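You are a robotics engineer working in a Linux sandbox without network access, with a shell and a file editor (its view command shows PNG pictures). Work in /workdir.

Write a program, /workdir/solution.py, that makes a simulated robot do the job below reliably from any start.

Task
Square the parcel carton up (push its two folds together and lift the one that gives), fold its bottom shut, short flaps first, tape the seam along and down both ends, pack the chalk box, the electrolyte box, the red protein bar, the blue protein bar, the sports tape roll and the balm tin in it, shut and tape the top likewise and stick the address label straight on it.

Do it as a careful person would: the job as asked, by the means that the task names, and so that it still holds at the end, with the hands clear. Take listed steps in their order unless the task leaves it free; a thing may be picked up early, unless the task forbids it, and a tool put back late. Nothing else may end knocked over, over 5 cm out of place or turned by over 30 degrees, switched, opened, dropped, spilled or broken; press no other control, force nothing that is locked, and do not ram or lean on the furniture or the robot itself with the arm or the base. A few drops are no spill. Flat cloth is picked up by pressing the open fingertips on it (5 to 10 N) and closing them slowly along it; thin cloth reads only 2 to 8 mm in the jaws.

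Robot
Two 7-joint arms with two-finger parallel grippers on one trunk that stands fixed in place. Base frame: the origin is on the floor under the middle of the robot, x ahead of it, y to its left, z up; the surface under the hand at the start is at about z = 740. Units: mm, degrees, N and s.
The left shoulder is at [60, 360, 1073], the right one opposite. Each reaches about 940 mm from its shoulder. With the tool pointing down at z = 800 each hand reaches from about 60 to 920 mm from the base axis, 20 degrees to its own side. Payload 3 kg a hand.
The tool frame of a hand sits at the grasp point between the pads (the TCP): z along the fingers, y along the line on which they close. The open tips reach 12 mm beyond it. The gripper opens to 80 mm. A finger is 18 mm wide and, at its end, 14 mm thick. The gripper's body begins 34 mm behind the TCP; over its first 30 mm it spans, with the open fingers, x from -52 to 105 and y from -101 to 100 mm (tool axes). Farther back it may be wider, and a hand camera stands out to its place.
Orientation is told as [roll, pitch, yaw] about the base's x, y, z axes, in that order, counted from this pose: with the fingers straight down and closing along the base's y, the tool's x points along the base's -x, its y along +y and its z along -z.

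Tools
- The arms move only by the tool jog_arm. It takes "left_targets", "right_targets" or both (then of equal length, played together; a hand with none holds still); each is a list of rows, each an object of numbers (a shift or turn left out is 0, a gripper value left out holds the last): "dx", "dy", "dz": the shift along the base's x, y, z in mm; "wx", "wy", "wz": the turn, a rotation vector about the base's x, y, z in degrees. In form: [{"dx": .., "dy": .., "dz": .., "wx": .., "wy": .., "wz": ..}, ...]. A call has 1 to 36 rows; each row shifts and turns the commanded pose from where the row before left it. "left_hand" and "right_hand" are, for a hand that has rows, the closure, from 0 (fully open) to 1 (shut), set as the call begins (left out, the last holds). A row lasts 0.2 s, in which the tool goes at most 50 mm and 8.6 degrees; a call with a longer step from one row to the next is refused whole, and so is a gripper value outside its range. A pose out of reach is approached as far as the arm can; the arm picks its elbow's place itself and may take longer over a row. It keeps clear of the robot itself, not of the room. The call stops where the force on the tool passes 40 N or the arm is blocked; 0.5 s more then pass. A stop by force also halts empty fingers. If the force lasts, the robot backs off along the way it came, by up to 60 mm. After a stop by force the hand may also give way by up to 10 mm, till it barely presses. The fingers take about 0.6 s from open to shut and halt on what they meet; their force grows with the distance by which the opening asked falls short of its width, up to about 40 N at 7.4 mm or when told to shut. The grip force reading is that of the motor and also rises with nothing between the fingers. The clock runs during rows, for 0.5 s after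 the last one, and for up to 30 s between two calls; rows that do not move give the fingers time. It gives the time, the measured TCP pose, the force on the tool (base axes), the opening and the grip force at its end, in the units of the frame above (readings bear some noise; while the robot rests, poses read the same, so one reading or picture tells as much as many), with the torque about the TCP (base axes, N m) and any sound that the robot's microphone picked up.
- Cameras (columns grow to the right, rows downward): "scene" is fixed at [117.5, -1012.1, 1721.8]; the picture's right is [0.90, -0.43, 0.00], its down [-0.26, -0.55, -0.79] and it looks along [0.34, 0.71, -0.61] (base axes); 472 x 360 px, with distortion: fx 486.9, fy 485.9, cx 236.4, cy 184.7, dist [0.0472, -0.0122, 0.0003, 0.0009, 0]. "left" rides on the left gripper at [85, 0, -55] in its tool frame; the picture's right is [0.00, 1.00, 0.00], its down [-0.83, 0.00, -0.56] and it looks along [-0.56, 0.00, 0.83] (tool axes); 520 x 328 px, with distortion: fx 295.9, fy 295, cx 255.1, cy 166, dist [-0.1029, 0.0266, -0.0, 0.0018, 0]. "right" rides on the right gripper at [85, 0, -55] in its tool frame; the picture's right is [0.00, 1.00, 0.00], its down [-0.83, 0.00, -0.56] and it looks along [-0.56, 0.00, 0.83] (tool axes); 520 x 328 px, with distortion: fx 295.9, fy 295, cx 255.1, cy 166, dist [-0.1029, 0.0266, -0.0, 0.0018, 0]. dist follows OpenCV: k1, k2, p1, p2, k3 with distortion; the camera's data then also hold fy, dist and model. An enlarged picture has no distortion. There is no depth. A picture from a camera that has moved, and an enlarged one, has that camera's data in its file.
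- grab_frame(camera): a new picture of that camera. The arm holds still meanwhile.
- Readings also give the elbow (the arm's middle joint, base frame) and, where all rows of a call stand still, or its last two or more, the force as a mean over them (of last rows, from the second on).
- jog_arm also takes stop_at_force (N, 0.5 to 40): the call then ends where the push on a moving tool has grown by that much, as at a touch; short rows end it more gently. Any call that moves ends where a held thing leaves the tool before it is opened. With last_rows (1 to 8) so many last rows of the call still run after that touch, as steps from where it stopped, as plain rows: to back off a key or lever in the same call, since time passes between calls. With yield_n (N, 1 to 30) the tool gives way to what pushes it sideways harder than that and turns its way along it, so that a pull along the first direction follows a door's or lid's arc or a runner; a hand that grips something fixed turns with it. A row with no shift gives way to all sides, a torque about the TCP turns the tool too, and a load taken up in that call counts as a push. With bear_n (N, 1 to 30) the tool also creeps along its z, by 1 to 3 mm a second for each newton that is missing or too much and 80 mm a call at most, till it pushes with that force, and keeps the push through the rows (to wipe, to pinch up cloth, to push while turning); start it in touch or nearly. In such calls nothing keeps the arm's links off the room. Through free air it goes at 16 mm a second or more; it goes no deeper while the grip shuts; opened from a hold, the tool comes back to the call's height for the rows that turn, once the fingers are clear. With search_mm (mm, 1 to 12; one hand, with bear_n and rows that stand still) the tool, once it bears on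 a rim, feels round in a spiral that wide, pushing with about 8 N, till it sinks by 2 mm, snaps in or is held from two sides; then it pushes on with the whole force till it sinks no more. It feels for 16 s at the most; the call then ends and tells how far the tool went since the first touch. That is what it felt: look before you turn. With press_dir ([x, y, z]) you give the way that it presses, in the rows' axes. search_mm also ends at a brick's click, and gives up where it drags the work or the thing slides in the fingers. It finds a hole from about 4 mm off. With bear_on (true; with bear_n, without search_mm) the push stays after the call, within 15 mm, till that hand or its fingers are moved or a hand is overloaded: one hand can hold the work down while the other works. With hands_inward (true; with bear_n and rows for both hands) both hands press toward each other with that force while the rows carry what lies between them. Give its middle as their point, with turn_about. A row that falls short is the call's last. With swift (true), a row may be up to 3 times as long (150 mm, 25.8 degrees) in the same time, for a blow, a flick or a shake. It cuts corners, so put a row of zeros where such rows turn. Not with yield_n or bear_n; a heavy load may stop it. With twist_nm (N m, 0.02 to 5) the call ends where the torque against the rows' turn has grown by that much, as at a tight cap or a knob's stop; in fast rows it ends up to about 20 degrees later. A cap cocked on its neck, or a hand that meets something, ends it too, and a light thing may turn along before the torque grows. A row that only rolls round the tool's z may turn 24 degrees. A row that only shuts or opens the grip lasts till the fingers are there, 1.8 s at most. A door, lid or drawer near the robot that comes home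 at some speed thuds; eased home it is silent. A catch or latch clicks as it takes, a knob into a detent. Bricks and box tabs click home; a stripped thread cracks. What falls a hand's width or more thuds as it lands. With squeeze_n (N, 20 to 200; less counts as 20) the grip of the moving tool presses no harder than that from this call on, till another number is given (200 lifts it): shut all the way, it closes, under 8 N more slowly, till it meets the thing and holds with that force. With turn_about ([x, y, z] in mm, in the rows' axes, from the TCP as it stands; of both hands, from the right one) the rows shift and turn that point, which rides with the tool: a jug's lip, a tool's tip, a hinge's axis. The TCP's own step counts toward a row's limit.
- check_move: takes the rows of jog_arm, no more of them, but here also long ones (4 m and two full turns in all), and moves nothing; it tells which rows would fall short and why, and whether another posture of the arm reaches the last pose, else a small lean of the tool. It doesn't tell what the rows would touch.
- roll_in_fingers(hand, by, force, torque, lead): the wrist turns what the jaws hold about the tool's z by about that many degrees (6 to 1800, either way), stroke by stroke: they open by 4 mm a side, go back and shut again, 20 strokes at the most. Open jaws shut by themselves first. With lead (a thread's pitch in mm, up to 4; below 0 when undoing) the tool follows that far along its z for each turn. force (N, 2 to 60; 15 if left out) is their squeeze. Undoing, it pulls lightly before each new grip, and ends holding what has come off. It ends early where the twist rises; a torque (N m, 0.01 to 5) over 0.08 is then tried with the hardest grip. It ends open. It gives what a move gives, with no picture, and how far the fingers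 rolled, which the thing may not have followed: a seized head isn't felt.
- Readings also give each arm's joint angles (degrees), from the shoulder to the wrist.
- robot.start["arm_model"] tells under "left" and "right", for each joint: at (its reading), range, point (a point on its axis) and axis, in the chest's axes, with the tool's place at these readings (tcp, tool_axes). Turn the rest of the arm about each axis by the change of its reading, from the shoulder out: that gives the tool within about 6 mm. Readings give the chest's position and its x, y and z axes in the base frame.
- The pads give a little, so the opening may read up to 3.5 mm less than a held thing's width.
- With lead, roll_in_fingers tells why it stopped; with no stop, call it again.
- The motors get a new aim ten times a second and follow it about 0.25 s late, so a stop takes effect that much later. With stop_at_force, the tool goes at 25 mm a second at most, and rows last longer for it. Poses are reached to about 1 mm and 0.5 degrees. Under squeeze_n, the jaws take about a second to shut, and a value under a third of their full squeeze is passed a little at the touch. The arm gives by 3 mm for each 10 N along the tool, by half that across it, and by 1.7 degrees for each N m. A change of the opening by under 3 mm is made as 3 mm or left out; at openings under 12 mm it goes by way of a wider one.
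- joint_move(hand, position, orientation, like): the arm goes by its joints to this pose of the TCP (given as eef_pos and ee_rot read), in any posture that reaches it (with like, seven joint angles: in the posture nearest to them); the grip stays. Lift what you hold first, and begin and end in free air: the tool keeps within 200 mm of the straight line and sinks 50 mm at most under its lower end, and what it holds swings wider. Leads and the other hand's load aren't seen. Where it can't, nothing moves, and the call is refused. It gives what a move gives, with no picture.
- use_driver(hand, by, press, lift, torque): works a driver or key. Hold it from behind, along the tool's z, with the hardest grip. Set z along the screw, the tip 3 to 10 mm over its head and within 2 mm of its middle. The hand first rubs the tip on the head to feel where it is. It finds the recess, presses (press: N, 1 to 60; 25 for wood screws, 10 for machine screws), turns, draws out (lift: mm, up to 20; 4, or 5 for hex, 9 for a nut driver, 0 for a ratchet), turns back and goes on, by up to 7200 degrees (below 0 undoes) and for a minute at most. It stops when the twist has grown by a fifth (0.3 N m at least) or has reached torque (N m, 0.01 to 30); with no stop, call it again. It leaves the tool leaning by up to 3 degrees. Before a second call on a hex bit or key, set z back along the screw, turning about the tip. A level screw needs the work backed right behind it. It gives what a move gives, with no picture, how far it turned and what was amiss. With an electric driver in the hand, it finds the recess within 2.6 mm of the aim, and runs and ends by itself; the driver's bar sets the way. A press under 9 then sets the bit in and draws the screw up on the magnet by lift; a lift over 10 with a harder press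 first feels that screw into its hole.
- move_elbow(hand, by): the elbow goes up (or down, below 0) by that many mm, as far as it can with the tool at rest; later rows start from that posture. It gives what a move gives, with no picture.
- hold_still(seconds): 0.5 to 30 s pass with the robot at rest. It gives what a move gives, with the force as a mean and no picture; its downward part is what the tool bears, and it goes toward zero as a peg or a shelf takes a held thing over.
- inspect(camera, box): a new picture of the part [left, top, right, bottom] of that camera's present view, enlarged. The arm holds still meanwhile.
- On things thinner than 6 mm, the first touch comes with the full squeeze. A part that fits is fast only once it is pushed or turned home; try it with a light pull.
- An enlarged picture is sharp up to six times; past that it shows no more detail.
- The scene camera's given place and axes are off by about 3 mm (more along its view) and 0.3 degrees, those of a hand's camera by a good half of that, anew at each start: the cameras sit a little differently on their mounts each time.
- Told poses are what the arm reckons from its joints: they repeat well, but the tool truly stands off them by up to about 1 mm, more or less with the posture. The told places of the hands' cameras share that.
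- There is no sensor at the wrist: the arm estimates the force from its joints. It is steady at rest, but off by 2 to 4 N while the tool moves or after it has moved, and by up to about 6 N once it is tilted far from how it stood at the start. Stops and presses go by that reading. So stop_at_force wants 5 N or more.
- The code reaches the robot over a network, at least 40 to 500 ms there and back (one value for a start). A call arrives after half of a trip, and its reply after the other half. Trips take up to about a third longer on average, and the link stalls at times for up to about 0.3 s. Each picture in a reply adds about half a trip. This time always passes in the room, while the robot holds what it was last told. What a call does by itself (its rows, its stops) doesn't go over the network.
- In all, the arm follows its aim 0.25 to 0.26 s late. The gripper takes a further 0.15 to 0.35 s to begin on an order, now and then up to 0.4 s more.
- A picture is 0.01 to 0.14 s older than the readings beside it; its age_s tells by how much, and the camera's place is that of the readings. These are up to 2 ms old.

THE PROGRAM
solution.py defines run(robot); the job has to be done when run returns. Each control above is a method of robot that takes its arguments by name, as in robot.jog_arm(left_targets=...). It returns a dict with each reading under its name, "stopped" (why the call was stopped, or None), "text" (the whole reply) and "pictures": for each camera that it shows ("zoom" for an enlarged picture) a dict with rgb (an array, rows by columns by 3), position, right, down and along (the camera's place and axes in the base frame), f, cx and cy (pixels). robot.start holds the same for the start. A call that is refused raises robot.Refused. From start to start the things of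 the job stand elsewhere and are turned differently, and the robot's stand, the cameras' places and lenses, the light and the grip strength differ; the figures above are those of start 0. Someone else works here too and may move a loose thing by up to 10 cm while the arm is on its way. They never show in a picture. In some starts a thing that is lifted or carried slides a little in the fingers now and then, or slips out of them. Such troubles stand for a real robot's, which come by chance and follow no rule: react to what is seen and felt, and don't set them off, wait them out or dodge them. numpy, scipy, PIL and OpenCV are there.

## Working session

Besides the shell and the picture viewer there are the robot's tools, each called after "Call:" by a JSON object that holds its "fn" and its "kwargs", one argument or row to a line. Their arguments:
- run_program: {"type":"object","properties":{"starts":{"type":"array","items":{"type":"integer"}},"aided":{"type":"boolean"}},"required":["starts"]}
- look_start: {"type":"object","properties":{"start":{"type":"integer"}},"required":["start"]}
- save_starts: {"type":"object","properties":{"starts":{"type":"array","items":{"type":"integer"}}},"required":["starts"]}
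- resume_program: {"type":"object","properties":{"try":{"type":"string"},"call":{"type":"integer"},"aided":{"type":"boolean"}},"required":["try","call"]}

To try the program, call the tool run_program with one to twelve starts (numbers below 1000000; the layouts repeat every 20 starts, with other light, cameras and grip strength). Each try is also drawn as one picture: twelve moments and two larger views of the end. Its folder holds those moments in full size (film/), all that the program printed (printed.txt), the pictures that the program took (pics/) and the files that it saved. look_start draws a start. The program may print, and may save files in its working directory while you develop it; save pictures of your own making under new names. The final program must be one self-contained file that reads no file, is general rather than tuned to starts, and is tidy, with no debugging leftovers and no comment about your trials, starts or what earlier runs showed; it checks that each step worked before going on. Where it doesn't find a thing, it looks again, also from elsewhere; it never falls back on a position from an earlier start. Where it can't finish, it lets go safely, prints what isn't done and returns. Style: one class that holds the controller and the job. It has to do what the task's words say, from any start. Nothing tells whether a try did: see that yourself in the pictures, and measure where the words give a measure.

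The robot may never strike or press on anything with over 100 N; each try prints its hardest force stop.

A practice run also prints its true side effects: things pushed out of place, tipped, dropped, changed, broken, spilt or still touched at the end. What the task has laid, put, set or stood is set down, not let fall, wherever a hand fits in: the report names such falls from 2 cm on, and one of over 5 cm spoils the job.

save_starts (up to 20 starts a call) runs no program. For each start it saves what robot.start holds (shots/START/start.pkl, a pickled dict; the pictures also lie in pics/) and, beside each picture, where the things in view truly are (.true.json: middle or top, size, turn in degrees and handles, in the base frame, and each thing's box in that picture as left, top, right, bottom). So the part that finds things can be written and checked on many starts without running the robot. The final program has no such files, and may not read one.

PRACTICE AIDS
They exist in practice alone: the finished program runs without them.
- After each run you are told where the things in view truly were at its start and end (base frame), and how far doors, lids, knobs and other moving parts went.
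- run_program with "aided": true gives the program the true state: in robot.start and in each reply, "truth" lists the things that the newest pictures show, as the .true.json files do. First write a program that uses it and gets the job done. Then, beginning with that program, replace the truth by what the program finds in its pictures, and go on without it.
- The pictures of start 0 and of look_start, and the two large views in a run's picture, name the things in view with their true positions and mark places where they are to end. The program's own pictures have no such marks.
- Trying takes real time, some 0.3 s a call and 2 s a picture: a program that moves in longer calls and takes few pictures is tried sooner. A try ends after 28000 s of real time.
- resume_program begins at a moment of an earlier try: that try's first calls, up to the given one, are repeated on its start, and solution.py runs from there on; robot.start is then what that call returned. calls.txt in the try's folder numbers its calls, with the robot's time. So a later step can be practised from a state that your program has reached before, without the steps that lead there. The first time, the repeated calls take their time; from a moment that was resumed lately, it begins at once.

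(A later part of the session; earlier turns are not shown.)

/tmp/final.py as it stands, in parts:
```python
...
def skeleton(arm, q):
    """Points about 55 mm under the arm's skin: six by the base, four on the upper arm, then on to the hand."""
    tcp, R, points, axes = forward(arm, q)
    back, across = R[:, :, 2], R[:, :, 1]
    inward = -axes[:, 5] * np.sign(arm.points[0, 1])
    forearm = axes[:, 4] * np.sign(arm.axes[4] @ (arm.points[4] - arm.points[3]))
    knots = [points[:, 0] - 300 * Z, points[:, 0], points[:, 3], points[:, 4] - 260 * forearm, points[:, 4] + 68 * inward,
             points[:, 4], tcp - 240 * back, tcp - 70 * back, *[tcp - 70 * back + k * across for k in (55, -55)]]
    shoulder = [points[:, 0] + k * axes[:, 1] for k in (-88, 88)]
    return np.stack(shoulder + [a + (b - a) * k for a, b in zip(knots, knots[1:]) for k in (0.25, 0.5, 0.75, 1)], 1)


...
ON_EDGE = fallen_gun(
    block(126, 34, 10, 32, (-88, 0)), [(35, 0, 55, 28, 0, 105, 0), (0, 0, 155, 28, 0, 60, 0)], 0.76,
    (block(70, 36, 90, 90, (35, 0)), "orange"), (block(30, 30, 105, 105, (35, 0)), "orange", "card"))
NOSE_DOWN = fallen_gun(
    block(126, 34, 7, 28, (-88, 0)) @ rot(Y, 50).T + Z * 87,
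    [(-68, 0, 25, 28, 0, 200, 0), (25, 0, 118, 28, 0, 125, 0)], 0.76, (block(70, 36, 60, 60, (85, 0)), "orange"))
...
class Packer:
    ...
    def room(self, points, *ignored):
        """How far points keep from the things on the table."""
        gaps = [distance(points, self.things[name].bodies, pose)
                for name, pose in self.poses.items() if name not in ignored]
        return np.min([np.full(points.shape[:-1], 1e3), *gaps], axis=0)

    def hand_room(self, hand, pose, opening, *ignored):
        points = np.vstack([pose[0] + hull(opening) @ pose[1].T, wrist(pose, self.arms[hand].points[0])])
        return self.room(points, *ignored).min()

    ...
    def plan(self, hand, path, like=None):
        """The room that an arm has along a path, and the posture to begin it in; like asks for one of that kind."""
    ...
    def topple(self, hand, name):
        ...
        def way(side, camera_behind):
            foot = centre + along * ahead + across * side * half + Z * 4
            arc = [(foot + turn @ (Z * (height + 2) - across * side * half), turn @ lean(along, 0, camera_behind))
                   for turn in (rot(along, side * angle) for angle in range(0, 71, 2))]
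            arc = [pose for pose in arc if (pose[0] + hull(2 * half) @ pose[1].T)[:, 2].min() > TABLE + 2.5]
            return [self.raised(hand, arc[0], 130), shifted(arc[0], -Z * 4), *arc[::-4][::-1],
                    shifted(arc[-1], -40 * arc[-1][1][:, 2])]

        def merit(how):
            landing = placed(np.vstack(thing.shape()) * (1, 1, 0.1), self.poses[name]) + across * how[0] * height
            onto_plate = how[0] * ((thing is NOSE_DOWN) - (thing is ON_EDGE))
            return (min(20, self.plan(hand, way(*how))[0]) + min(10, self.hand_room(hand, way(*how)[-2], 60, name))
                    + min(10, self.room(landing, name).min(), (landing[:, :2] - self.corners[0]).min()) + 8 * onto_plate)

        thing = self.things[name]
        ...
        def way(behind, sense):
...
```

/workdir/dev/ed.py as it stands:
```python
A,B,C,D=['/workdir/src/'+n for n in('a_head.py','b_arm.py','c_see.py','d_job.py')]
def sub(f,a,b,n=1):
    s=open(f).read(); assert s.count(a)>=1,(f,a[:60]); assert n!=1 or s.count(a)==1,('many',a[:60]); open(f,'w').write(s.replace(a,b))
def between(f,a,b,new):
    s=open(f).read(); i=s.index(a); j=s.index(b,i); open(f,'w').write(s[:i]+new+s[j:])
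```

```bash
cd /workdir && python3 - <<'E'
exec(open('/workdir/dev/ed.py').read())
sub(B,"""    knots = [points[:, 0] - 300 * Z, points[:, 0], points[:, 3], points[:, 4] - 260 * forearm, points[:, 4] + 68 * inward,
             points[:, 4], tcp - 240 * back, tcp - 70 * back, *[tcp - 70 * back + k * across for k in (55, -55)]]
""","""    knots = [points[:, 0] - 300 * Z, points[:, 0], points[:, 3], points[:, 4] - 260 * forearm,
             points[:, 4] + 68 * inward, points[:, 4], tcp - 240 * back,
             *[tcp - 70 * back + k * across for k in (0, 55, -55)]]
""")
sub(D,"""            onto_plate = how[0] * ((thing is NOSE_DOWN) - (thing is ON_EDGE))
            return (min(20, self.plan(hand, way(*how))[0]) + min(10, self.hand_room(hand, way(*how)[-2], 60, name))
                    + min(10, self.room(landing, name).min(), (landing[:, :2] - self.corners[0]).min()) + 8 * onto_plate)
""","""            onto_plate = 8 * how[0] * ((thing is NOSE_DOWN) - (thing is ON_EDGE))
            return (min(20, self.plan(hand, way(*how))[0]) + min(10, self.hand_room(hand, way(*how)[-2], 60, name))
                    + min(10, self.room(landing, name).min(), (landing[:, :2] - self.corners[0]).min()) + onto_plate)
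""")
E
python3 dev/final.py && cp solution.py keep/final_16a.py
```

```text
1730 lines
```

Call:
{"fn": "run_program", "kwargs": {
  "starts": [160,161,162,163,164,165,166,167,168,169,170,171]
}}

```text
start 160: the program ran to its end; ended at 1556 s after 712 calls; force stops 0; side effects: none; picture: runs/093_start160/film.png
truly, at the start (base frame, mm): parcel carton middle [511.0, 104.0, 742.0], turned -73.0 degrees; chalk box middle [691.0, 191.0, 757.0], turned -91.0 degrees; parcel carton inside top [469.0, 91.0, 828.0], turned -73.0 degrees; electrolyte box middle [543.0, 334.0, 753.0], turned 51.0 degrees; red protein bar middle [706.0, 300.0, 749.0], turned -167.0 degrees; blue protein bar middle [786.0, 417.0, 749.0], turned -5.0 degrees; sports tape roll middle [580.0, 470.0, 752.0], turned 17.0 degrees; balm tin middle [642.0, 392.0, 751.0], turned 94.0 degrees; address label middle [665.0, -468.0, 815.0], turned -75.0 degrees; parcel carton right wall middle [572.0, -92.0, 745.0], turned to 2.0 degrees (shut 90.0, open 0.0); parcel carton back wall middle [562.0, -58.0, 752.0], turned to 178.0 degrees (shut 90.0, open 0.0); parcel carton back top flap middle [651.0, -31.0, 752.0], turned to 0.0 degrees (shut 90.0, open 0.0); red tape gun middle [627.0, -262.0, 769.0], turned -17.0 degrees; parcel carton right bottom flap middle [486.0, -119.0, 745.0], turned to -0.0 degrees (shut 90.0, open 0.0); parcel carton back bottom flap middle [472.0, -86.0, 752.0], turned to 0.0 degrees (shut 90.0, open 0.0); parcel carton front top flap middle [601.0, 132.0, 742.0], turned to 0.0 degrees (shut 90.0, open 0.0)
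truly, at the end (base frame, mm): parcel carton middle [615.0, 50.0, 792.0], turned -62.0 degrees; address label middle [499.0, -12.0, 845.0], turned 26.0 degrees; parcel carton left top flap middle [502.0, 79.0, 839.0], turned to 89.9 degrees (shut 90.0, open 0.0)
truly, parts that move: parcel carton right wall turns from 90 (shut) to 0 (open) degrees: 2 at the start, 2 to 133.1 on the way, 89.8 at the end; parcel carton back wall turns from 90 (shut) to 0 (open) degrees: 178 at the start, 46.9 to 178 on the way, 90.2 at the end; parcel carton back top flap turns from 90 (shut) to 0 (open) degrees: 0 at the start, -3 to 90.3 on the way, 90.2 at the end; parcel carton right bottom flap turns from 90 (shut) to 0 (open) degrees: -0 at the start, -0.1 to 120.1 on the way, 89.7 at the end; parcel carton back bottom flap turns from 90 (shut) to 0 (open) degrees: 0 at the start, -2 to 90.3 on the way, 90 at the end; parcel carton front top flap turns from 90 (shut) to 0 (open) degrees: 0 at the start, -1.7 to 90.3 on the way, 90.2 at the end; parcel carton right top flap turns from 90 (shut) to 0 (open) degrees: -0 at the start, -0 to 120.2 on the way, 90 at the end; parcel carton left top flap turns from 90 (shut) to 0 (open) degrees: 0 at the start, 0 to 120.2 on the way, 89.9 at the end
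Trouble in trying to tape the top: the strip is not whole
The parcel is packed, taped and labelled.

start 161: the program ran to its end; ended at 1194 s after 642 calls; force stops 0; side effects: none; picture: runs/093_start161/film.png
truly, at the start (base frame, mm): parcel carton middle [546.0, 3.0, 742.0], turned -90.0 degrees; chalk box middle [511.0, 180.0, 757.0], turned -9.0 degrees; parcel carton inside top [501.0, 3.0, 828.0], turned -90.0 degrees; electrolyte box middle [708.0, 193.0, 753.0], turned 92.0 degrees; red protein bar middle [404.0, 189.0, 749.0], turned 68.0 degrees; blue protein bar middle [753.0, 55.0, 749.0], turned 24.0 degrees; sports tape roll middle [513.0, 303.0, 752.0], turned 113.0 degrees; balm tin middle [510.0, 398.0, 751.0], turned 117.0 degrees; address label middle [661.0, -542.0, 815.0], turned -101.0 degrees; parcel carton back wall middle [545.0, -167.0, 752.0], turned to 178.0 degrees (shut 90.0, open 0.0); parcel carton back top flap middle [639.0, -167.0, 752.0], turned to 0.0 degrees (shut 90.0, open 0.0); parcel carton right wall middle [545.0, -202.0, 745.0], turned to 2.0 degrees (shut 90.0, open 0.0); parcel carton right top flap middle [635.0, -202.0, 745.0], turned to -0.0 degrees (shut 90.0, open 0.0); parcel carton back bottom flap middle [451.0, -166.0, 752.0], turned to 0.0 degrees (shut 90.0, open 0.0); parcel carton right bottom flap middle [455.0, -202.0, 745.0], turned to -0.0 degrees (shut 90.0, open 0.0); parcel carton front top flap middle [639.0, 3.0, 742.0], turned to 0.0 degrees (shut 90.0, open 0.0)
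truly, at the end (base frame, mm): parcel carton middle [596.0, -16.0, 792.0], turned -62.0 degrees; address label middle [480.0, -76.0, 845.0], turned 27.0 degrees
truly, parts that move: parcel carton back wall turns from 90 (shut) to 0 (open) degrees: 178 at the start, 47 to 178 on the way, 90.1 at the end; parcel carton back top flap turns from 90 (shut) to 0 (open) degrees: 0 at the start, -2.6 to 90.3 on the way, 90.2 at the end; parcel carton right wall turns from 90 (shut) to 0 (open) degrees: 2 at the start, 2 to 133 on the way, 89.9 at the end; parcel carton right top flap turns from 90 (shut) to 0 (open) degrees: -0 at the start, -0 to 120.1 on the way, 89.9 at the end; parcel carton back bottom flap turns from 90 (shut) to 0 (open) degrees: 0 at the start, -1.7 to 90.3 on the way, 90 at the end; parcel carton right bottom flap turns from 90 (shut) to 0 (open) degrees: -0 at the start, -0.3 to 119 on the way, 89.7 at the end; parcel carton front top flap turns from 90 (shut) to 0 (open) degrees: 0 at the start, -1.2 to 90.3 on the way, 90.2 at the end; parcel carton left bottom flap turns from 90 (shut) to 0 (open) degrees: 0 at the start, 0 to 120.3 on the way, 89.7 at the end
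The parcel is packed, taped and labelled.

start 162: the program ran to its end; ended at 1167 s after 598 calls; force stops 0; side effects: none; picture: runs/093_start162/film.png
truly, at the start (base frame, mm): parcel carton middle [638.0, 65.0, 742.0], turned -90.0 degrees; chalk box middle [781.0, 230.0, 757.0], turned -137.0 degrees; parcel carton inside top [593.0, 65.0, 828.0], turned -90.0 degrees; electrolyte box middle [664.0, 394.0, 753.0], turned -116.0 degrees; red protein bar middle [500.0, 233.0, 749.0], turned -135.0 degrees; blue protein bar middle [462.0, 345.0, 749.0], turned 85.0 degrees; sports tape roll middle [777.0, 352.0, 752.0], turned -139.0 degrees; balm tin middle [608.0, 276.0, 751.0], turned 174.0 degrees; address label middle [713.0, -465.0, 815.0], turned -90.0 degrees; parcel carton back bottom flap middle [544.0, -105.0, 752.0], turned to 0.0 degrees (shut 90.0, open 0.0); parcel carton right bottom flap middle [548.0, -140.0, 745.0], turned to -0.0 degrees (shut 90.0, open 0.0); parcel carton back wall middle [638.0, -105.0, 752.0], turned to 178.0 degrees (shut 90.0, open 0.0); parcel carton front bottom flap middle [544.0, 65.0, 742.0], turned to 0.0 degrees (shut 90.0, open 0.0); red tape gun middle [637.0, -306.0, 769.0], turned 2.0 degrees; parcel carton back top flap middle [732.0, -105.0, 752.0], turned to 0.0 degrees (shut 90.0, open 0.0); parcel carton left bottom flap middle [548.0, 100.0, 749.0], turned to 0.0 degrees (shut 90.0, open 0.0)
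truly, at the end (base frame, mm): parcel carton middle [662.0, 18.0, 792.0], turned -61.0 degrees; address label middle [548.0, -45.0, 845.0], turned 28.0 degrees
truly, parts that move: parcel carton back bottom flap turns from 90 (shut) to 0 (open) degrees: 0 at the start, -2.2 to 90.3 on the way, 90 at the end; parcel carton right bottom flap turns from 90 (shut) to 0 (open) degrees: -0 at the start, -0 to 120.3 on the way, 89.7 at the end; parcel carton back wall turns from 90 (shut) to 0 (open) degrees: 178 at the start, 47 to 178 on the way, 90.1 at the end; parcel carton front bottom flap turns from 90 (shut) to 0 (open) degrees: 0 at the start, -1.9 to 90.3 on the way, 90 at the end; parcel carton back top flap turns from 90 (shut) to 0 (open) degrees: 0 at the start, -2.3 to 90.3 on the way, 90.2 at the end; parcel carton left bottom flap turns from 90 (shut) to 0 (open) degrees: 0 at the start, -0.5 to 119.3 on the way, 89.7 at the end; parcel carton left wall turns from 90 (shut) to 0 (open) degrees: 2 at the start, 2 to 133 on the way, 89.9 at the end; parcel carton right wall turns from 90 (shut) to 0 (open) degrees: 2 at the start, 2 to 133 on the way, 89.9 at the end
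The parcel is packed, taped and labelled.

start 163: the program ran to its end; ended at 1367 s after 649 calls; force stops 0; side effects: none; picture: runs/093_start163/film.png
truly, at the start (base frame, mm): parcel carton middle [602.0, 20.0, 742.0], turned -81.0 degrees; chalk box middle [758.0, 235.0, 757.0], turned 157.0 degrees; parcel carton inside top [558.0, 13.0, 828.0], turned -81.0 degrees; electrolyte box middle [404.0, 171.0, 753.0], turned -87.0 degrees; red protein bar middle [363.0, 53.0, 749.0], turned -101.0 degrees; blue protein bar middle [512.0, 212.0, 749.0], turned 79.0 degrees; sports tape roll middle [477.0, 374.0, 752.0], turned 87.0 degrees; balm tin middle [559.0, 391.0, 751.0], turned 105.0 degrees; address label middle [641.0, -514.0, 815.0], turned -85.0 degrees; parcel carton back bottom flap middle [535.0, -162.0, 752.0], turned to 0.0 degrees (shut 90.0, open 0.0); parcel carton back wall middle [628.0, -148.0, 752.0], turned to 178.0 degrees (shut 90.0, open 0.0); parcel carton right bottom flap middle [544.0, -196.0, 745.0], turned to -0.0 degrees (shut 90.0, open 0.0); red tape gun middle [586.0, -333.0, 769.0], turned -7.0 degrees; parcel carton back top flap middle [721.0, -133.0, 752.0], turned to 0.0 degrees (shut 90.0, open 0.0); parcel carton front bottom flap middle [509.0, 6.0, 742.0], turned to 0.0 degrees (shut 90.0, open 0.0); parcel carton left bottom flap middle [508.0, 41.0, 749.0], turned to 0.0 degrees (shut 90.0, open 0.0)
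truly, at the end (base frame, mm): parcel carton middle [612.0, -7.0, 792.0], turned -63.0 degrees; address label middle [498.0, -68.0, 845.0], turned 28.0 degrees
truly, parts that move: parcel carton back bottom flap turns from 90 (shut) to 0 (open) degrees: 0 at the start, -2.3 to 90.3 on the way, 90 at the end; parcel carton back wall turns from 90 (shut) to 0 (open) degrees: 178 at the start, 46.7 to 178 on the way, 90.1 at the end; parcel carton right bottom flap turns from 90 (shut) to 0 (open) degrees: -0 at the start, -0.1 to 120.2 on the way, 89.7 at the end; parcel carton back top flap turns from 90 (shut) to 0 (open) degrees: 0 at the start, -2.3 to 90.3 on the way, 90.2 at the end; parcel carton front bottom flap turns from 90 (shut) to 0 (open) degrees: 0 at the start, -1.8 to 90.3 on the way, 90 at the end; parcel carton left bottom flap turns from 90 (shut) to 0 (open) degrees: 0 at the start, -0.2 to 120.2 on the way, 89.7 at the end; parcel carton left wall turns from 90 (shut) to 0 (open) degrees: 2 at the start, 2 to 133.3 on the way, 89.9 at the end; parcel carton left top flap turns from 90 (shut) to 0 (open) degrees: 0 at the start, 0 to 120 on the way, 89.9 at the end
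Trouble in trying to pack the red protein bar: stopped (left hand): the held thing left the tool; the commanded pose is now the measured one
The parcel is packed, taped and labelled.

start 164: the program ran to its end; ended at 1242 s after 652 calls; force stops 0; side effects: none; picture: runs/093_start164/film.png
truly, at the start (base frame, mm): parcel carton middle [488.0, 65.0, 742.0], turned -90.0 degrees; chalk box middle [519.0, 475.0, 757.0], turned 150.0 degrees; parcel carton inside top [443.0, 65.0, 828.0], turned -90.0 degrees; electrolyte box middle [626.0, 402.0, 753.0], turned -99.0 degrees; red protein bar middle [570.0, 239.0, 749.0], turned -102.0 degrees; blue protein bar middle [410.0, 431.0, 749.0], turned -109.0 degrees; sports tape roll middle [677.0, 268.0, 752.0], turned -38.0 degrees; balm tin middle [513.0, 369.0, 751.0], turned -104.0 degrees; address label middle [563.0, -465.0, 815.0], turned -90.0 degrees; leaflet middle [857.0, -25.0, 873.0], turned -90.0 degrees; parcel carton back top flap middle [582.0, -105.0, 752.0], turned to 0.0 degrees (shut 90.0, open 0.0); parcel carton front top flap middle [582.0, 65.0, 742.0], turned to 0.0 degrees (shut 90.0, open 0.0); parcel carton left top flap middle [578.0, 100.0, 749.0], turned to 0.0 degrees (shut 90.0, open 0.0); parcel carton back wall middle [488.0, -105.0, 752.0], turned to 178.0 degrees (shut 90.0, open 0.0); parcel carton right wall middle [488.0, -140.0, 745.0], turned to 2.0 degrees (shut 90.0, open 0.0); parcel carton left wall middle [488.0, 100.0, 749.0], turned to 2.0 degrees (shut 90.0, open 0.0)
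truly, at the end (base frame, mm): parcel carton middle [609.0, 4.0, 792.0], turned -63.0 degrees; address label middle [493.0, -57.0, 845.0], turned 27.0 degrees
truly, parts that move: parcel carton back top flap turns from 90 (shut) to 0 (open) degrees: 0 at the start, -2.7 to 90.3 on the way, 90.2 at the end; parcel carton front top flap turns from 90 (shut) to 0 (open) degrees: 0 at the start, -1.5 to 90.3 on the way, 90.2 at the end; parcel carton left top flap turns from 90 (shut) to 0 (open) degrees: 0 at the start, 0 to 120.2 on the way, 89.9 at the end; parcel carton back wall turns from 90 (shut) to 0 (open) degrees: 178 at the start, 47.4 to 178 on the way, 90.1 at the end; parcel carton right wall turns from 90 (shut) to 0 (open) degrees: 2 at the start, 2 to 132.6 on the way, 89.9 at the end; parcel carton left wall turns from 90 (shut) to 0 (open) degrees: 2 at the start, 2 to 132.6 on the way, 89.9 at the end; parcel carton right top flap turns from 90 (shut) to 0 (open) degrees: -0 at the start, -0 to 119.5 on the way, 90 at the end; parcel carton right bottom flap turns from 90 (shut) to 0 (open) degrees: -0 at the start, -0 to 120.1 on the way, 89.7 at the end
Trouble in trying to pack the chalk box: stopped in row 6 (left hand): the held thing left the tool; the commanded pose is now the measured one
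The parcel is packed, taped and labelled.

start 165: the program ran to its end; ended at 1237 s after 616 calls; force stops 0; side effects: none; picture: runs/093_start165/film.png
truly, at the start (base frame, mm): parcel carton middle [620.0, 30.0, 742.0], turned -96.0 degrees; chalk box middle [808.0, 213.0, 757.0], turned 80.0 degrees; parcel carton inside top [575.0, 35.0, 828.0], turned -96.0 degrees; electrolyte box middle [537.0, 422.0, 753.0], turned -69.0 degrees; red protein bar middle [535.0, 228.0, 749.0], turned 115.0 degrees; blue protein bar middle [708.0, 267.0, 749.0], turned -101.0 degrees; sports tape roll middle [645.0, 424.0, 752.0], turned -83.0 degrees; balm tin middle [726.0, 390.0, 751.0], turned 159.0 degrees; address label middle [633.0, -514.0, 815.0], turned -107.0 degrees; parcel carton back bottom flap middle [508.0, -129.0, 752.0], turned to 0.0 degrees (shut 90.0, open 0.0); parcel carton back wall middle [602.0, -139.0, 752.0], turned to 178.0 degrees (shut 90.0, open 0.0); parcel carton back top flap middle [695.0, -149.0, 752.0], turned to 0.0 degrees (shut 90.0, open 0.0); parcel carton front bottom flap middle [526.0, 40.0, 742.0], turned to 0.0 degrees (shut 90.0, open 0.0); parcel carton left bottom flap middle [534.0, 74.0, 749.0], turned to 0.0 degrees (shut 90.0, open 0.0); parcel carton left wall middle [623.0, 65.0, 749.0], turned to 2.0 degrees (shut 90.0, open 0.0); parcel carton front top flap middle [713.0, 20.0, 742.0], turned to 0.0 degrees (shut 90.0, open 0.0)
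truly, at the end (base frame, mm): parcel carton middle [665.0, 0.0, 792.0], turned -63.0 degrees; address label middle [547.0, -62.0, 845.0], turned 27.0 degrees
truly, parts that move: parcel carton back bottom flap turns from 90 (shut) to 0 (open) degrees: 0 at the start, -2 to 90.3 on the way, 90 at the end; parcel carton back wall turns from 90 (shut) to 0 (open) degrees: 178 at the start, 46.7 to 178 on the way, 90.1 at the end; parcel carton back top flap turns from 90 (shut) to 0 (open) degrees: 0 at the start, -3 to 90.3 on the way, 90.2 at the end; parcel carton front bottom flap turns from 90 (shut) to 0 (open) degrees: 0 at the start, -1.9 to 90.3 on the way, 90 at the end; parcel carton left bottom flap turns from 90 (shut) to 0 (open) degrees: 0 at the start, 0 to 120.2 on the way, 89.7 at the end; parcel carton left wall turns from 90 (shut) to 0 (open) degrees: 2 at the start, 2 to 133.3 on the way, 89.9 at the end; parcel carton front top flap turns from 90 (shut) to 0 (open) degrees: 0 at the start, -2.9 to 90.3 on the way, 90.2 at the end; parcel carton right wall turns from 90 (shut) to 0 (open) degrees: 2 at the start, 2 to 133.3 on the way, 90 at the end
Trouble in trying to pack the blue protein bar: stopped in row 7 (left hand): the held thing left the tool; the commanded pose is now the measured one
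The parcel is packed, taped and labelled.

start 166: the program ran to its end; ended at 1155 s after 616 calls; force stops 0; side effects: none; picture: runs/093_start166/film.png
truly, at the start (base frame, mm): parcel carton middle [438.0, 65.0, 742.0], turned -90.0 degrees; chalk box middle [661.0, 186.0, 757.0], turned 110.0 degrees; parcel carton inside top [393.0, 65.0, 828.0], turned -90.0 degrees; electrolyte box middle [588.0, 417.0, 753.0], turned 66.0 degrees; red protein bar middle [304.0, 367.0, 749.0], turned 71.0 degrees; blue protein bar middle [439.0, 227.0, 749.0], turned 19.0 degrees; sports tape roll middle [598.0, 275.0, 752.0], turned 23.0 degrees; balm tin middle [440.0, 392.0, 751.0], turned -114.0 degrees; address label middle [513.0, -465.0, 815.0], turned -90.0 degrees; parcel carton back top flap middle [532.0, -105.0, 752.0], turned to 0.0 degrees (shut 90.0, open 0.0); parcel carton back wall middle [438.0, -105.0, 752.0], turned to 178.0 degrees (shut 90.0, open 0.0); leaflet middle [807.0, -25.0, 873.0], turned -90.0 degrees; parcel carton front top flap middle [532.0, 65.0, 742.0], turned to 0.0 degrees (shut 90.0, open 0.0); red tape gun middle [437.0, -306.0, 769.0], turned 2.0 degrees; parcel carton left top flap middle [528.0, 100.0, 749.0], turned to 0.0 degrees (shut 90.0, open 0.0); parcel carton back bottom flap middle [344.0, -105.0, 752.0], turned to 0.0 degrees (shut 90.0, open 0.0)
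truly, at the end (base frame, mm): parcel carton middle [562.0, -13.0, 792.0], turned -62.0 degrees; address label middle [449.0, -75.0, 845.0], turned 29.0 degrees
truly, parts that move: parcel carton back top flap turns from 90 (shut) to 0 (open) degrees: 0 at the start, -2.7 to 90.3 on the way, 90.2 at the end; parcel carton back wall turns from 90 (shut) to 0 (open) degrees: 178 at the start, 47.8 to 178 on the way, 90.1 at the end; parcel carton front top flap turns from 90 (shut) to 0 (open) degrees: 0 at the start, -1.7 to 90.3 on the way, 90.2 at the end; parcel carton left top flap turns from 90 (shut) to 0 (open) degrees: 0 at the start, 0 to 120.3 on the way, 89.9 at the end; parcel carton back bottom flap turns from 90 (shut) to 0 (open) degrees: 0 at the start, -2.2 to 90.3 on the way, 90 at the end; parcel carton right top flap turns from 90 (shut) to 0 (open) degrees: -0 at the start, -0 to 120.3 on the way, 90 at the end; parcel carton right wall turns from 90 (shut) to 0 (open) degrees: 2 at the start, 2 to 132.2 on the way, 89.9 at the end; parcel carton right bottom flap turns from 90 (shut) to 0 (open) degrees: -0 at the start, -0.1 to 119.9 on the way, 89.7 at the end
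The parcel is packed, taped and labelled.

start 167: the program ran to its end; ended at 1283 s after 669 calls; force stops 1, the hardest at 40 N; side effects: none; picture: runs/093_start167/film.png
truly, at the start (base frame, mm): parcel carton middle [456.0, 113.0, 742.0], turned -87.0 degrees; chalk box middle [623.0, 224.0, 757.0], turned 122.0 degrees; parcel carton inside top [411.0, 110.0, 828.0], turned -87.0 degrees; electrolyte box middle [390.0, 329.0, 753.0], turned 46.0 degrees; red protein bar middle [302.0, 433.0, 749.0], turned 143.0 degrees; blue protein bar middle [395.0, 511.0, 749.0], turned -84.0 degrees; sports tape roll middle [633.0, 379.0, 752.0], turned -94.0 degrees; balm tin middle [520.0, 412.0, 751.0], turned -19.0 degrees; address label middle [458.0, -406.0, 815.0], turned -94.0 degrees; parcel carton back bottom flap middle [371.0, -62.0, 752.0], turned to 0.0 degrees (shut 90.0, open 0.0); parcel carton front bottom flap middle [362.0, 107.0, 742.0], turned to 0.0 degrees (shut 90.0, open 0.0); parcel carton back wall middle [465.0, -57.0, 752.0], turned to 178.0 degrees (shut 90.0, open 0.0); parcel carton left bottom flap middle [364.0, 143.0, 749.0], turned to 0.0 degrees (shut 90.0, open 0.0); parcel carton left wall middle [454.0, 148.0, 749.0], turned to 2.0 degrees (shut 90.0, open 0.0); parcel carton right bottom flap middle [377.0, -97.0, 745.0], turned to -0.0 degrees (shut 90.0, open 0.0); parcel carton back top flap middle [558.0, -52.0, 752.0], turned to 0.0 degrees (shut 90.0, open 0.0)
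truly, at the end (base frame, mm): parcel carton middle [571.0, 42.0, 792.0], turned -63.0 degrees; address label middle [457.0, -17.0, 845.0], turned 25.0 degrees; parcel carton left top flap middle [457.0, 72.0, 839.0], turned to 89.9 degrees (shut 90.0, open 0.0)
truly, parts that move: parcel carton back bottom flap turns from 90 (shut) to 0 (open) degrees: 0 at the start, -2.3 to 90.3 on the way, 90 at the end; parcel carton front bottom flap turns from 90 (shut) to 0 (open) degrees: 0 at the start, -2.2 to 90.3 on the way, 90 at the end; parcel carton back wall turns from 90 (shut) to 0 (open) degrees: 178 at the start, 47.5 to 178 on the way, 90.1 at the end; parcel carton left bottom flap turns from 90 (shut) to 0 (open) degrees: 0 at the start, 0 to 120.3 on the way, 89.7 at the end; parcel carton left wall turns from 90 (shut) to 0 (open) degrees: 2 at the start, 2 to 132.5 on the way, 89.9 at the end; parcel carton right bottom flap turns from 90 (shut) to 0 (open) degrees: -0 at the start, -0 to 119.8 on the way, 89.7 at the end; parcel carton back top flap turns from 90 (shut) to 0 (open) degrees: 0 at the start, -2 to 90.3 on the way, 90.2 at the end; parcel carton right wall turns from 90 (shut) to 0 (open) degrees: 2 at the start, 2 to 132.5 on the way, 89.9 at the end
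Trouble in trying to open the carton: stopped in row 19 (left hand): the force on the tool passed its limit at 40 N (the readings are from after the stop); the commanded pose is now the measured one
The parcel is packed, taped and labelled.

start 168: the program ran to its end; ended at 1163 s after 589 calls; force stops 0; side effects: none; picture: runs/093_start168/film.png
truly, at the start (base frame, mm): parcel carton middle [661.0, 30.0, 742.0], turned -117.0 degrees; chalk box middle [561.0, 460.0, 757.0], turned -175.0 degrees; parcel carton inside top [621.0, 51.0, 828.0], turned -117.0 degrees; electrolyte box middle [722.0, 310.0, 753.0], turned 175.0 degrees; red protein bar middle [549.0, 341.0, 749.0], turned 23.0 degrees; blue protein bar middle [822.0, 171.0, 749.0], turned -81.0 degrees; sports tape roll middle [732.0, 475.0, 752.0], turned 108.0 degrees; balm tin middle [500.0, 251.0, 751.0], turned -15.0 degrees; address label middle [794.0, -465.0, 815.0], turned -93.0 degrees; parcel carton back wall middle [584.0, -121.0, 752.0], turned to 178.0 degrees (shut 90.0, open 0.0); parcel carton right wall middle [568.0, -152.0, 745.0], turned to 2.0 degrees (shut 90.0, open 0.0); parcel carton back top flap middle [668.0, -163.0, 752.0], turned to 0.0 degrees (shut 90.0, open 0.0); parcel carton right top flap middle [648.0, -193.0, 745.0], turned to -0.0 degrees (shut 90.0, open 0.0); parcel carton back bottom flap middle [500.0, -78.0, 752.0], turned to 0.0 degrees (shut 90.0, open 0.0); parcel carton right bottom flap middle [488.0, -112.0, 745.0], turned to -0.0 degrees (shut 90.0, open 0.0); red tape gun middle [680.0, -312.0, 769.0], turned 0.0 degrees
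truly, at the end (base frame, mm): parcel carton middle [667.0, -10.0, 792.0], turned -63.0 degrees; address label middle [550.0, -71.0, 845.0], turned 26.0 degrees
truly, parts that move: parcel carton back wall turns from 90 (shut) to 0 (open) degrees: 178 at the start, 47.3 to 178 on the way, 90.1 at the end; parcel carton right wall turns from 90 (shut) to 0 (open) degrees: 2 at the start, 2 to 132.7 on the way, 89.9 at the end; parcel carton back top flap turns from 90 (shut) to 0 (open) degrees: 0 at the start, -2.2 to 90.3 on the way, 90.2 at the end; parcel carton right top flap turns from 90 (shut) to 0 (open) degrees: -0 at the start, -0 to 120.1 on the way, 89.9 at the end; parcel carton back bottom flap turns from 90 (shut) to 0 (open) degrees: 0 at the start, -2.1 to 90.3 on the way, 90 at the end; parcel carton right bottom flap turns from 90 (shut) to 0 (open) degrees: -0 at the start, -0 to 119.3 on the way, 89.7 at the end; parcel carton left wall turns from 90 (shut) to 0 (open) degrees: 2 at the start, 2 to 132.7 on the way, 89.9 at the end; parcel carton left top flap turns from 90 (shut) to 0 (open) degrees: 0 at the start, 0 to 120.5 on the way, 89.9 at the end
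The parcel is packed, taped and labelled.

start 169: the program ran to its end; ended at 831 s after 448 calls; force stops 0; side effects: none; picture: runs/093_start169/film.png
truly, at the start (base frame, mm): parcel carton middle [438.0, 115.0, 742.0], turned -90.0 degrees; chalk box middle [640.0, 169.0, 757.0], turned 108.0 degrees; parcel carton inside top [393.0, 115.0, 828.0], turned -90.0 degrees; electrolyte box middle [589.0, 455.0, 753.0], turned 145.0 degrees; red protein bar middle [308.0, 375.0, 749.0], turned 122.0 degrees; blue protein bar middle [417.0, 302.0, 749.0], turned -99.0 degrees; sports tape roll middle [390.0, 461.0, 752.0], turned 96.0 degrees; balm tin middle [529.0, 316.0, 751.0], turned -11.0 degrees; address label middle [513.0, -415.0, 815.0], turned -90.0 degrees; parcel carton back top flap middle [532.0, -55.0, 752.0], turned to 0.0 degrees (shut 90.0, open 0.0); parcel carton front top flap middle [532.0, 115.0, 742.0], turned to 0.0 degrees (shut 90.0, open 0.0); parcel carton left top flap middle [528.0, 150.0, 749.0], turned to 0.0 degrees (shut 90.0, open 0.0); parcel carton back wall middle [438.0, -55.0, 752.0], turned to 178.0 degrees (shut 90.0, open 0.0); parcel carton left wall middle [438.0, 150.0, 749.0], turned to 2.0 degrees (shut 90.0, open 0.0); parcel carton right wall middle [438.0, -90.0, 745.0], turned to 2.0 degrees (shut 90.0, open 0.0); leaflet middle [807.0, 25.0, 873.0], turned -90.0 degrees
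truly, at the end (base frame, mm): parcel carton middle [563.0, -3.0, 792.0], turned -63.0 degrees; chalk box middle [530.0, -21.0, 761.0], turned -151.0 degrees; red protein bar middle [391.0, 233.0, 749.0], turned 120.0 degrees; blue protein bar middle [417.0, 305.0, 749.0], turned -98.0 degrees; sports tape roll middle [390.0, 461.0, 752.0], turned 96.0 degrees; balm tin middle [529.0, 316.0, 751.0], turned -11.0 degrees; address label middle [513.0, -415.0, 815.0], turned -90.0 degrees; parcel carton left top flap middle [430.0, 65.0, 882.0], turned to 0.0 degrees (shut 90.0, open 0.0); parcel carton back top flap middle [410.0, -82.0, 886.0], turned to 1.0 degrees (shut 90.0, open 0.0); parcel carton right top flap middle [542.0, -151.0, 882.0], turned to -0.0 degrees (shut 90.0, open 0.0)
truly, parts that move: parcel carton back top flap turns from 90 (shut) to 0 (open) degrees: 0 at the start, -0.1 to 1.6 on the way, 1 at the end; parcel carton front top flap turns from 90 (shut) to 0 (open) degrees: 0 at the start, -1.2 to 0.4 on the way, -0.4 at the end; parcel carton left top flap turns from 90 (shut) to 0 (open) degrees: 0 at the start, 0 to 0 on the way, 0 at the end; parcel carton back wall turns from 90 (shut) to 0 (open) degrees: 178 at the start, 46.6 to 178 on the way, 90.1 at the end; parcel carton left wall turns from 90 (shut) to 0 (open) degrees: 2 at the start, 2 to 133.4 on the way, 89.9 at the end; parcel carton right wall turns from 90 (shut) to 0 (open) degrees: 2 at the start, 2 to 133.4 on the way, 89.9 at the end; parcel carton right top flap turns from 90 (shut) to 0 (open) degrees: -0 at the start, -0 to -0 on the way, -0 at the end; parcel carton right bottom flap turns from 90 (shut) to 0 (open) degrees: -0 at the start, -0.4 to 119.8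 on the way, 89.9 at the end
Trouble in trying to pack the red protein bar: stopped in row 5 (left hand): the force on the tool changed by as much as was asked; the commanded pose now lies on the row's line, as far along as the tool got
Trouble in trying to pack the red protein bar: stopped in row 5 (left hand): the force on the tool changed by as much as was asked; the commanded pose now lies on the row's line, as far along as the tool got
Trouble in trying to pack the red protein bar: stopped in row 5 (left hand): the force on the tool changed by as much as was asked; the commanded pose now lies on the row's line, as far along as the tool got
Trouble in trying to pack the red protein bar: stopped in row 5 (left hand): the force on the tool changed by as much as was asked; the commanded pose now lies on the row's line, as far along as the tool got
Not done: pack the red protein bar, pack the blue protein bar, pack the sports tape roll, pack the balm tin, fold the top shut, tape the top, take the label, stick the label on, put the tape gun back.

start 170: the program ran to its end; ended at 1464 s after 755 calls; force stops 0; side effects: none; picture: runs/093_start170/film.png
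truly, at the start (base frame, mm): parcel carton middle [588.0, 15.0, 742.0], turned -90.0 degrees; chalk box middle [784.0, 39.0, 757.0], turned 159.0 degrees; parcel carton inside top [543.0, 15.0, 828.0], turned -90.0 degrees; electrolyte box middle [683.0, 218.0, 753.0], turned -129.0 degrees; red protein bar middle [449.0, 349.0, 749.0], turned 103.0 degrees; blue protein bar middle [548.0, 220.0, 749.0], turned -94.0 degrees; sports tape roll middle [573.0, 413.0, 752.0], turned -169.0 degrees; balm tin middle [742.0, 323.0, 751.0], turned -67.0 degrees; address label middle [663.0, -515.0, 815.0], turned -90.0 degrees; parcel carton back bottom flap middle [494.0, -155.0, 752.0], turned to 0.0 degrees (shut 90.0, open 0.0); parcel carton back wall middle [588.0, -155.0, 752.0], turned to 178.0 degrees (shut 90.0, open 0.0); parcel carton right bottom flap middle [498.0, -190.0, 745.0], turned to -0.0 degrees (shut 90.0, open 0.0); parcel carton right wall middle [588.0, -190.0, 745.0], turned to 2.0 degrees (shut 90.0, open 0.0); parcel carton back top flap middle [682.0, -155.0, 752.0], turned to 0.0 degrees (shut 90.0, open 0.0); parcel carton left bottom flap middle [498.0, 50.0, 749.0], turned to 0.0 degrees (shut 90.0, open 0.0); parcel carton front bottom flap middle [494.0, 15.0, 742.0], turned to 0.0 degrees (shut 90.0, open 0.0)
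truly, at the end (base frame, mm): parcel carton middle [620.0, -11.0, 792.0], turned -62.0 degrees; address label middle [504.0, -74.0, 845.0], turned 27.0 degrees; red tape gun middle [585.0, -355.0, 769.0], turned 3.0 degrees; label feeder middle [689.0, -515.0, 777.0], turned -90.0 degrees; parcel carton right wall middle [600.0, -159.0, 792.0], turned to 89.9 degrees (shut 90.0, open 0.0); parcel carton back top flap middle [504.0, -72.0, 843.0], turned to 90.2 degrees (shut 90.0, open 0.0); parcel carton back wall middle [466.0, -93.0, 792.0], turned to 90.1 degrees (shut 90.0, open 0.0); parcel carton front top flap middle [581.0, -31.0, 843.0], turned to 90.2 degrees (shut 90.0, open 0.0); parcel carton left top flap middle [506.0, 18.0, 839.0], turned to 89.9 degrees (shut 90.0, open 0.0); whisk ball middle [598.0, -778.0, 757.0], turned -90.0 degrees; parcel carton left wall middle [486.0, 56.0, 792.0], turned to 89.9 degrees (shut 90.0, open 0.0)
truly, parts that move: parcel carton back bottom flap turns from 90 (shut) to 0 (open) degrees: 0 at the start, -2.2 to 90.3 on the way, 90 at the end; parcel carton back wall turns from 90 (shut) to 0 (open) degrees: 178 at the start, 46.8 to 178 on the way, 90.1 at the end; parcel carton right bottom flap turns from 90 (shut) to 0 (open) degrees: -0 at the start, -0 to 119.9 on the way, 89.7 at the end; parcel carton right wall turns from 90 (shut) to 0 (open) degrees: 2 at the start, 2 to 133.2 on the way, 89.9 at the end; parcel carton back top flap turns from 90 (shut) to 0 (open) degrees: 0 at the start, -2.9 to 90.3 on the way, 90.2 at the end; parcel carton left bottom flap turns from 90 (shut) to 0 (open) degrees: 0 at the start, 0 to 120.3 on the way, 89.7 at the end; parcel carton front bottom flap turns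 from 90 (shut) to 0 (open) degrees: 0 at the start, -2.2 to 90.3 on the way, 90 at the end; parcel carton left top flap turns from 90 (shut) to 0 (open) degrees: 0 at the start, 0 to 119.9 on the way, 89.9 at the end
Trouble in trying to tape the bottom: stopped (right hand): the held thing left the tool; the commanded pose is now the measured one
Trouble in trying to pack the electrolyte box: stopped in row 7 (left hand): the held thing left the tool; the commanded pose is now the measured one
Trouble in trying to tape the top: stopped (right hand): the held thing left the tool; the commanded pose is now the measured one
Trouble in trying to put the tape gun back: stopped in row 7 (right hand): the held thing left the tool; the commanded pose is now the measured one
The parcel is packed, taped and labelled.

start 171: the program ran to its end; ended at 1364 s after 639 calls; force stops 0; side effects: none; picture: runs/093_start171/film.png
truly, at the start (base frame, mm): parcel carton middle [492.0, -54.0, 742.0], turned -77.0 degrees; chalk box middle [648.0, 121.0, 757.0], turned -161.0 degrees; parcel carton inside top [449.0, -64.0, 828.0], turned -77.0 degrees; electrolyte box middle [674.0, 250.0, 753.0], turned 44.0 degrees; red protein bar middle [470.0, 219.0, 749.0], turned 99.0 degrees; blue protein bar middle [731.0, 18.0, 749.0], turned -64.0 degrees; sports tape roll middle [417.0, 349.0, 752.0], turned -122.0 degrees; balm tin middle [555.0, 301.0, 751.0], turned 106.0 degrees; address label middle [570.0, -622.0, 815.0], turned -68.0 degrees; parcel carton back wall middle [531.0, -219.0, 752.0], turned to 178.0 degrees (shut 90.0, open 0.0); parcel carton right wall middle [539.0, -253.0, 745.0], turned to 2.0 degrees (shut 90.0, open 0.0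); parcel carton back top flap middle [622.0, -198.0, 752.0], turned to 0.0 degrees (shut 90.0, open 0.0); parcel carton back bottom flap middle [439.0, -240.0, 752.0], turned to 0.0 degrees (shut 90.0, open 0.0); parcel carton right bottom flap middle [451.0, -274.0, 745.0], turned to -0.0 degrees (shut 90.0, open 0.0); red tape gun middle [513.0, -440.0, 769.0], turned 0.0 degrees; parcel carton front top flap middle [583.0, -32.0, 742.0], turned to 0.0 degrees (shut 90.0, open 0.0)
truly, at the end (base frame, mm): parcel carton middle [620.0, -1.0, 792.0], turned -62.0 degrees; address label middle [510.0, -64.0, 845.0], turned 28.0 degrees
truly, parts that move: parcel carton back wall turns from 90 (shut) to 0 (open) degrees: 178 at the start, 46.6 to 178 on the way, 90.1 at the end; parcel carton right wall turns from 90 (shut) to 0 (open) degrees: 2 at the start, 2 to 133.4 on the way, 89.9 at the end; parcel carton back top flap turns from 90 (shut) to 0 (open) degrees: 0 at the start, -2.8 to 90.3 on the way, 90.2 at the end; parcel carton back bottom flap turns from 90 (shut) to 0 (open) degrees: 0 at the start, -2 to 90.3 on the way, 90 at the end; parcel carton right bottom flap turns from 90 (shut) to 0 (open) degrees: -0 at the start, -0.3 to 120 on the way, 89.7 at the end; parcel carton front top flap turns from 90 (shut) to 0 (open) degrees: 0 at the start, -1.5 to 90.3 on the way, 90.2 at the end; parcel carton left top flap turns from 90 (shut) to 0 (open) degrees: 0 at the start, 0 to 120 on the way, 89.9 at the end; parcel carton left wall turns from 90 (shut) to 0 (open) degrees: 2 at the start, 2 to 133.4 on the way, 89.9 at the end
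The parcel is packed, taped and labelled.
```

```bash
cd /workdir
ls runs/093_start169 runs/093_start169/pics | head -30; ls runs/093_start169/pics | tail -30; tail -60 runs/093_start169/calls.txt | cut -c1-200
```

```text
runs/093_start169:
calls.txt
film
film.png
pics
printed.txt
solution.py

runs/093_start169/pics:
000_left.json
000_left.png
000_right.json
000_right.png
000_scene.json
000_scene.png
002_left.json
002_left.png
003_right.json
003_right.png
006_left.json
006_left.png
007_right.json
007_right.png
009_left.json
009_left.png
010_right.json
010_right.png
015_right.json
015_right.png
021_right.json
406_left.json
406_left.png
410_left.json
410_left.png
414_left.json
414_left.png
425_left.json
425_left.png
429_left.json
429_left.png
435_left.json
435_left.png
439_left.json
439_left.png
450_left.json
450_left.png
454_left.json
454_left.png
461_left.json
461_left.png
464_left.json
464_left.png
475_left.json
475_left.png
479_left.json
479_left.png
486_left.json
486_left.png
489_left.json
489_left.png
389 730.5 s grab_frame
390 731.4 s jog_arm
391 735.7 s jog_arm
392 735.8 s grab_frame
393 738.1 s jog_arm
394 739.5 s jog_arm
395 740.9 s jog_arm
396 742.7 s jog_arm
397 744.2 s jog_arm
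398 745.0 s jog_arm
399 747.1 s joint_move
400 747.9 s jog_arm
401 750.4 s joint_move
402 751.1 s jog_arm
403 751.2 s grab_frame
404 753.3 s jog_arm
405 757.1 s joint_move
406 757.9 s jog_arm
407 758.0 s grab_frame
408 761.4 s jog_arm
409 764.8 s jog_arm
410 768.6 s jog_arm
411 770.5 s joint_move
412 771.3 s jog_arm
413 771.4 s grab_frame
414 772.4 s jog_arm
415 776.6 s jog_arm
416 776.7 s grab_frame
417 779.0 s jog_arm
418 780.3 s jog_arm
419 781.7 s jog_arm
420 783.5 s jog_arm
421 785.0 s jog_arm
422 785.8 s jog_arm
423 787.9 s joint_move
424 788.7 s jog_arm
425 791.2 s joint_move
426 792.0 s jog_arm
427 792.1 s grab_frame
428 794.0 s jog_arm
429 798.1 s joint_move
430 798.9 s jog_arm
431 798.9 s grab_frame
432 802.6 s jog_arm
433 806.0 s jog_arm
434 810.1 s jog_arm
435 812.2 s joint_move
436 813.0 s jog_arm
437 813.2 s grab_frame
438 814.2 s jog_arm
439 818.5 s jog_arm
440 818.6 s grab_frame
441 820.9 s jog_arm
442 822.2 s jog_arm
443 823.6 s jog_arm
444 825.4 s jog_arm
445 827.0 s jog_arm
446 827.7 s jog_arm
447 829.8 s joint_move
448 830.6 s jog_arm
```

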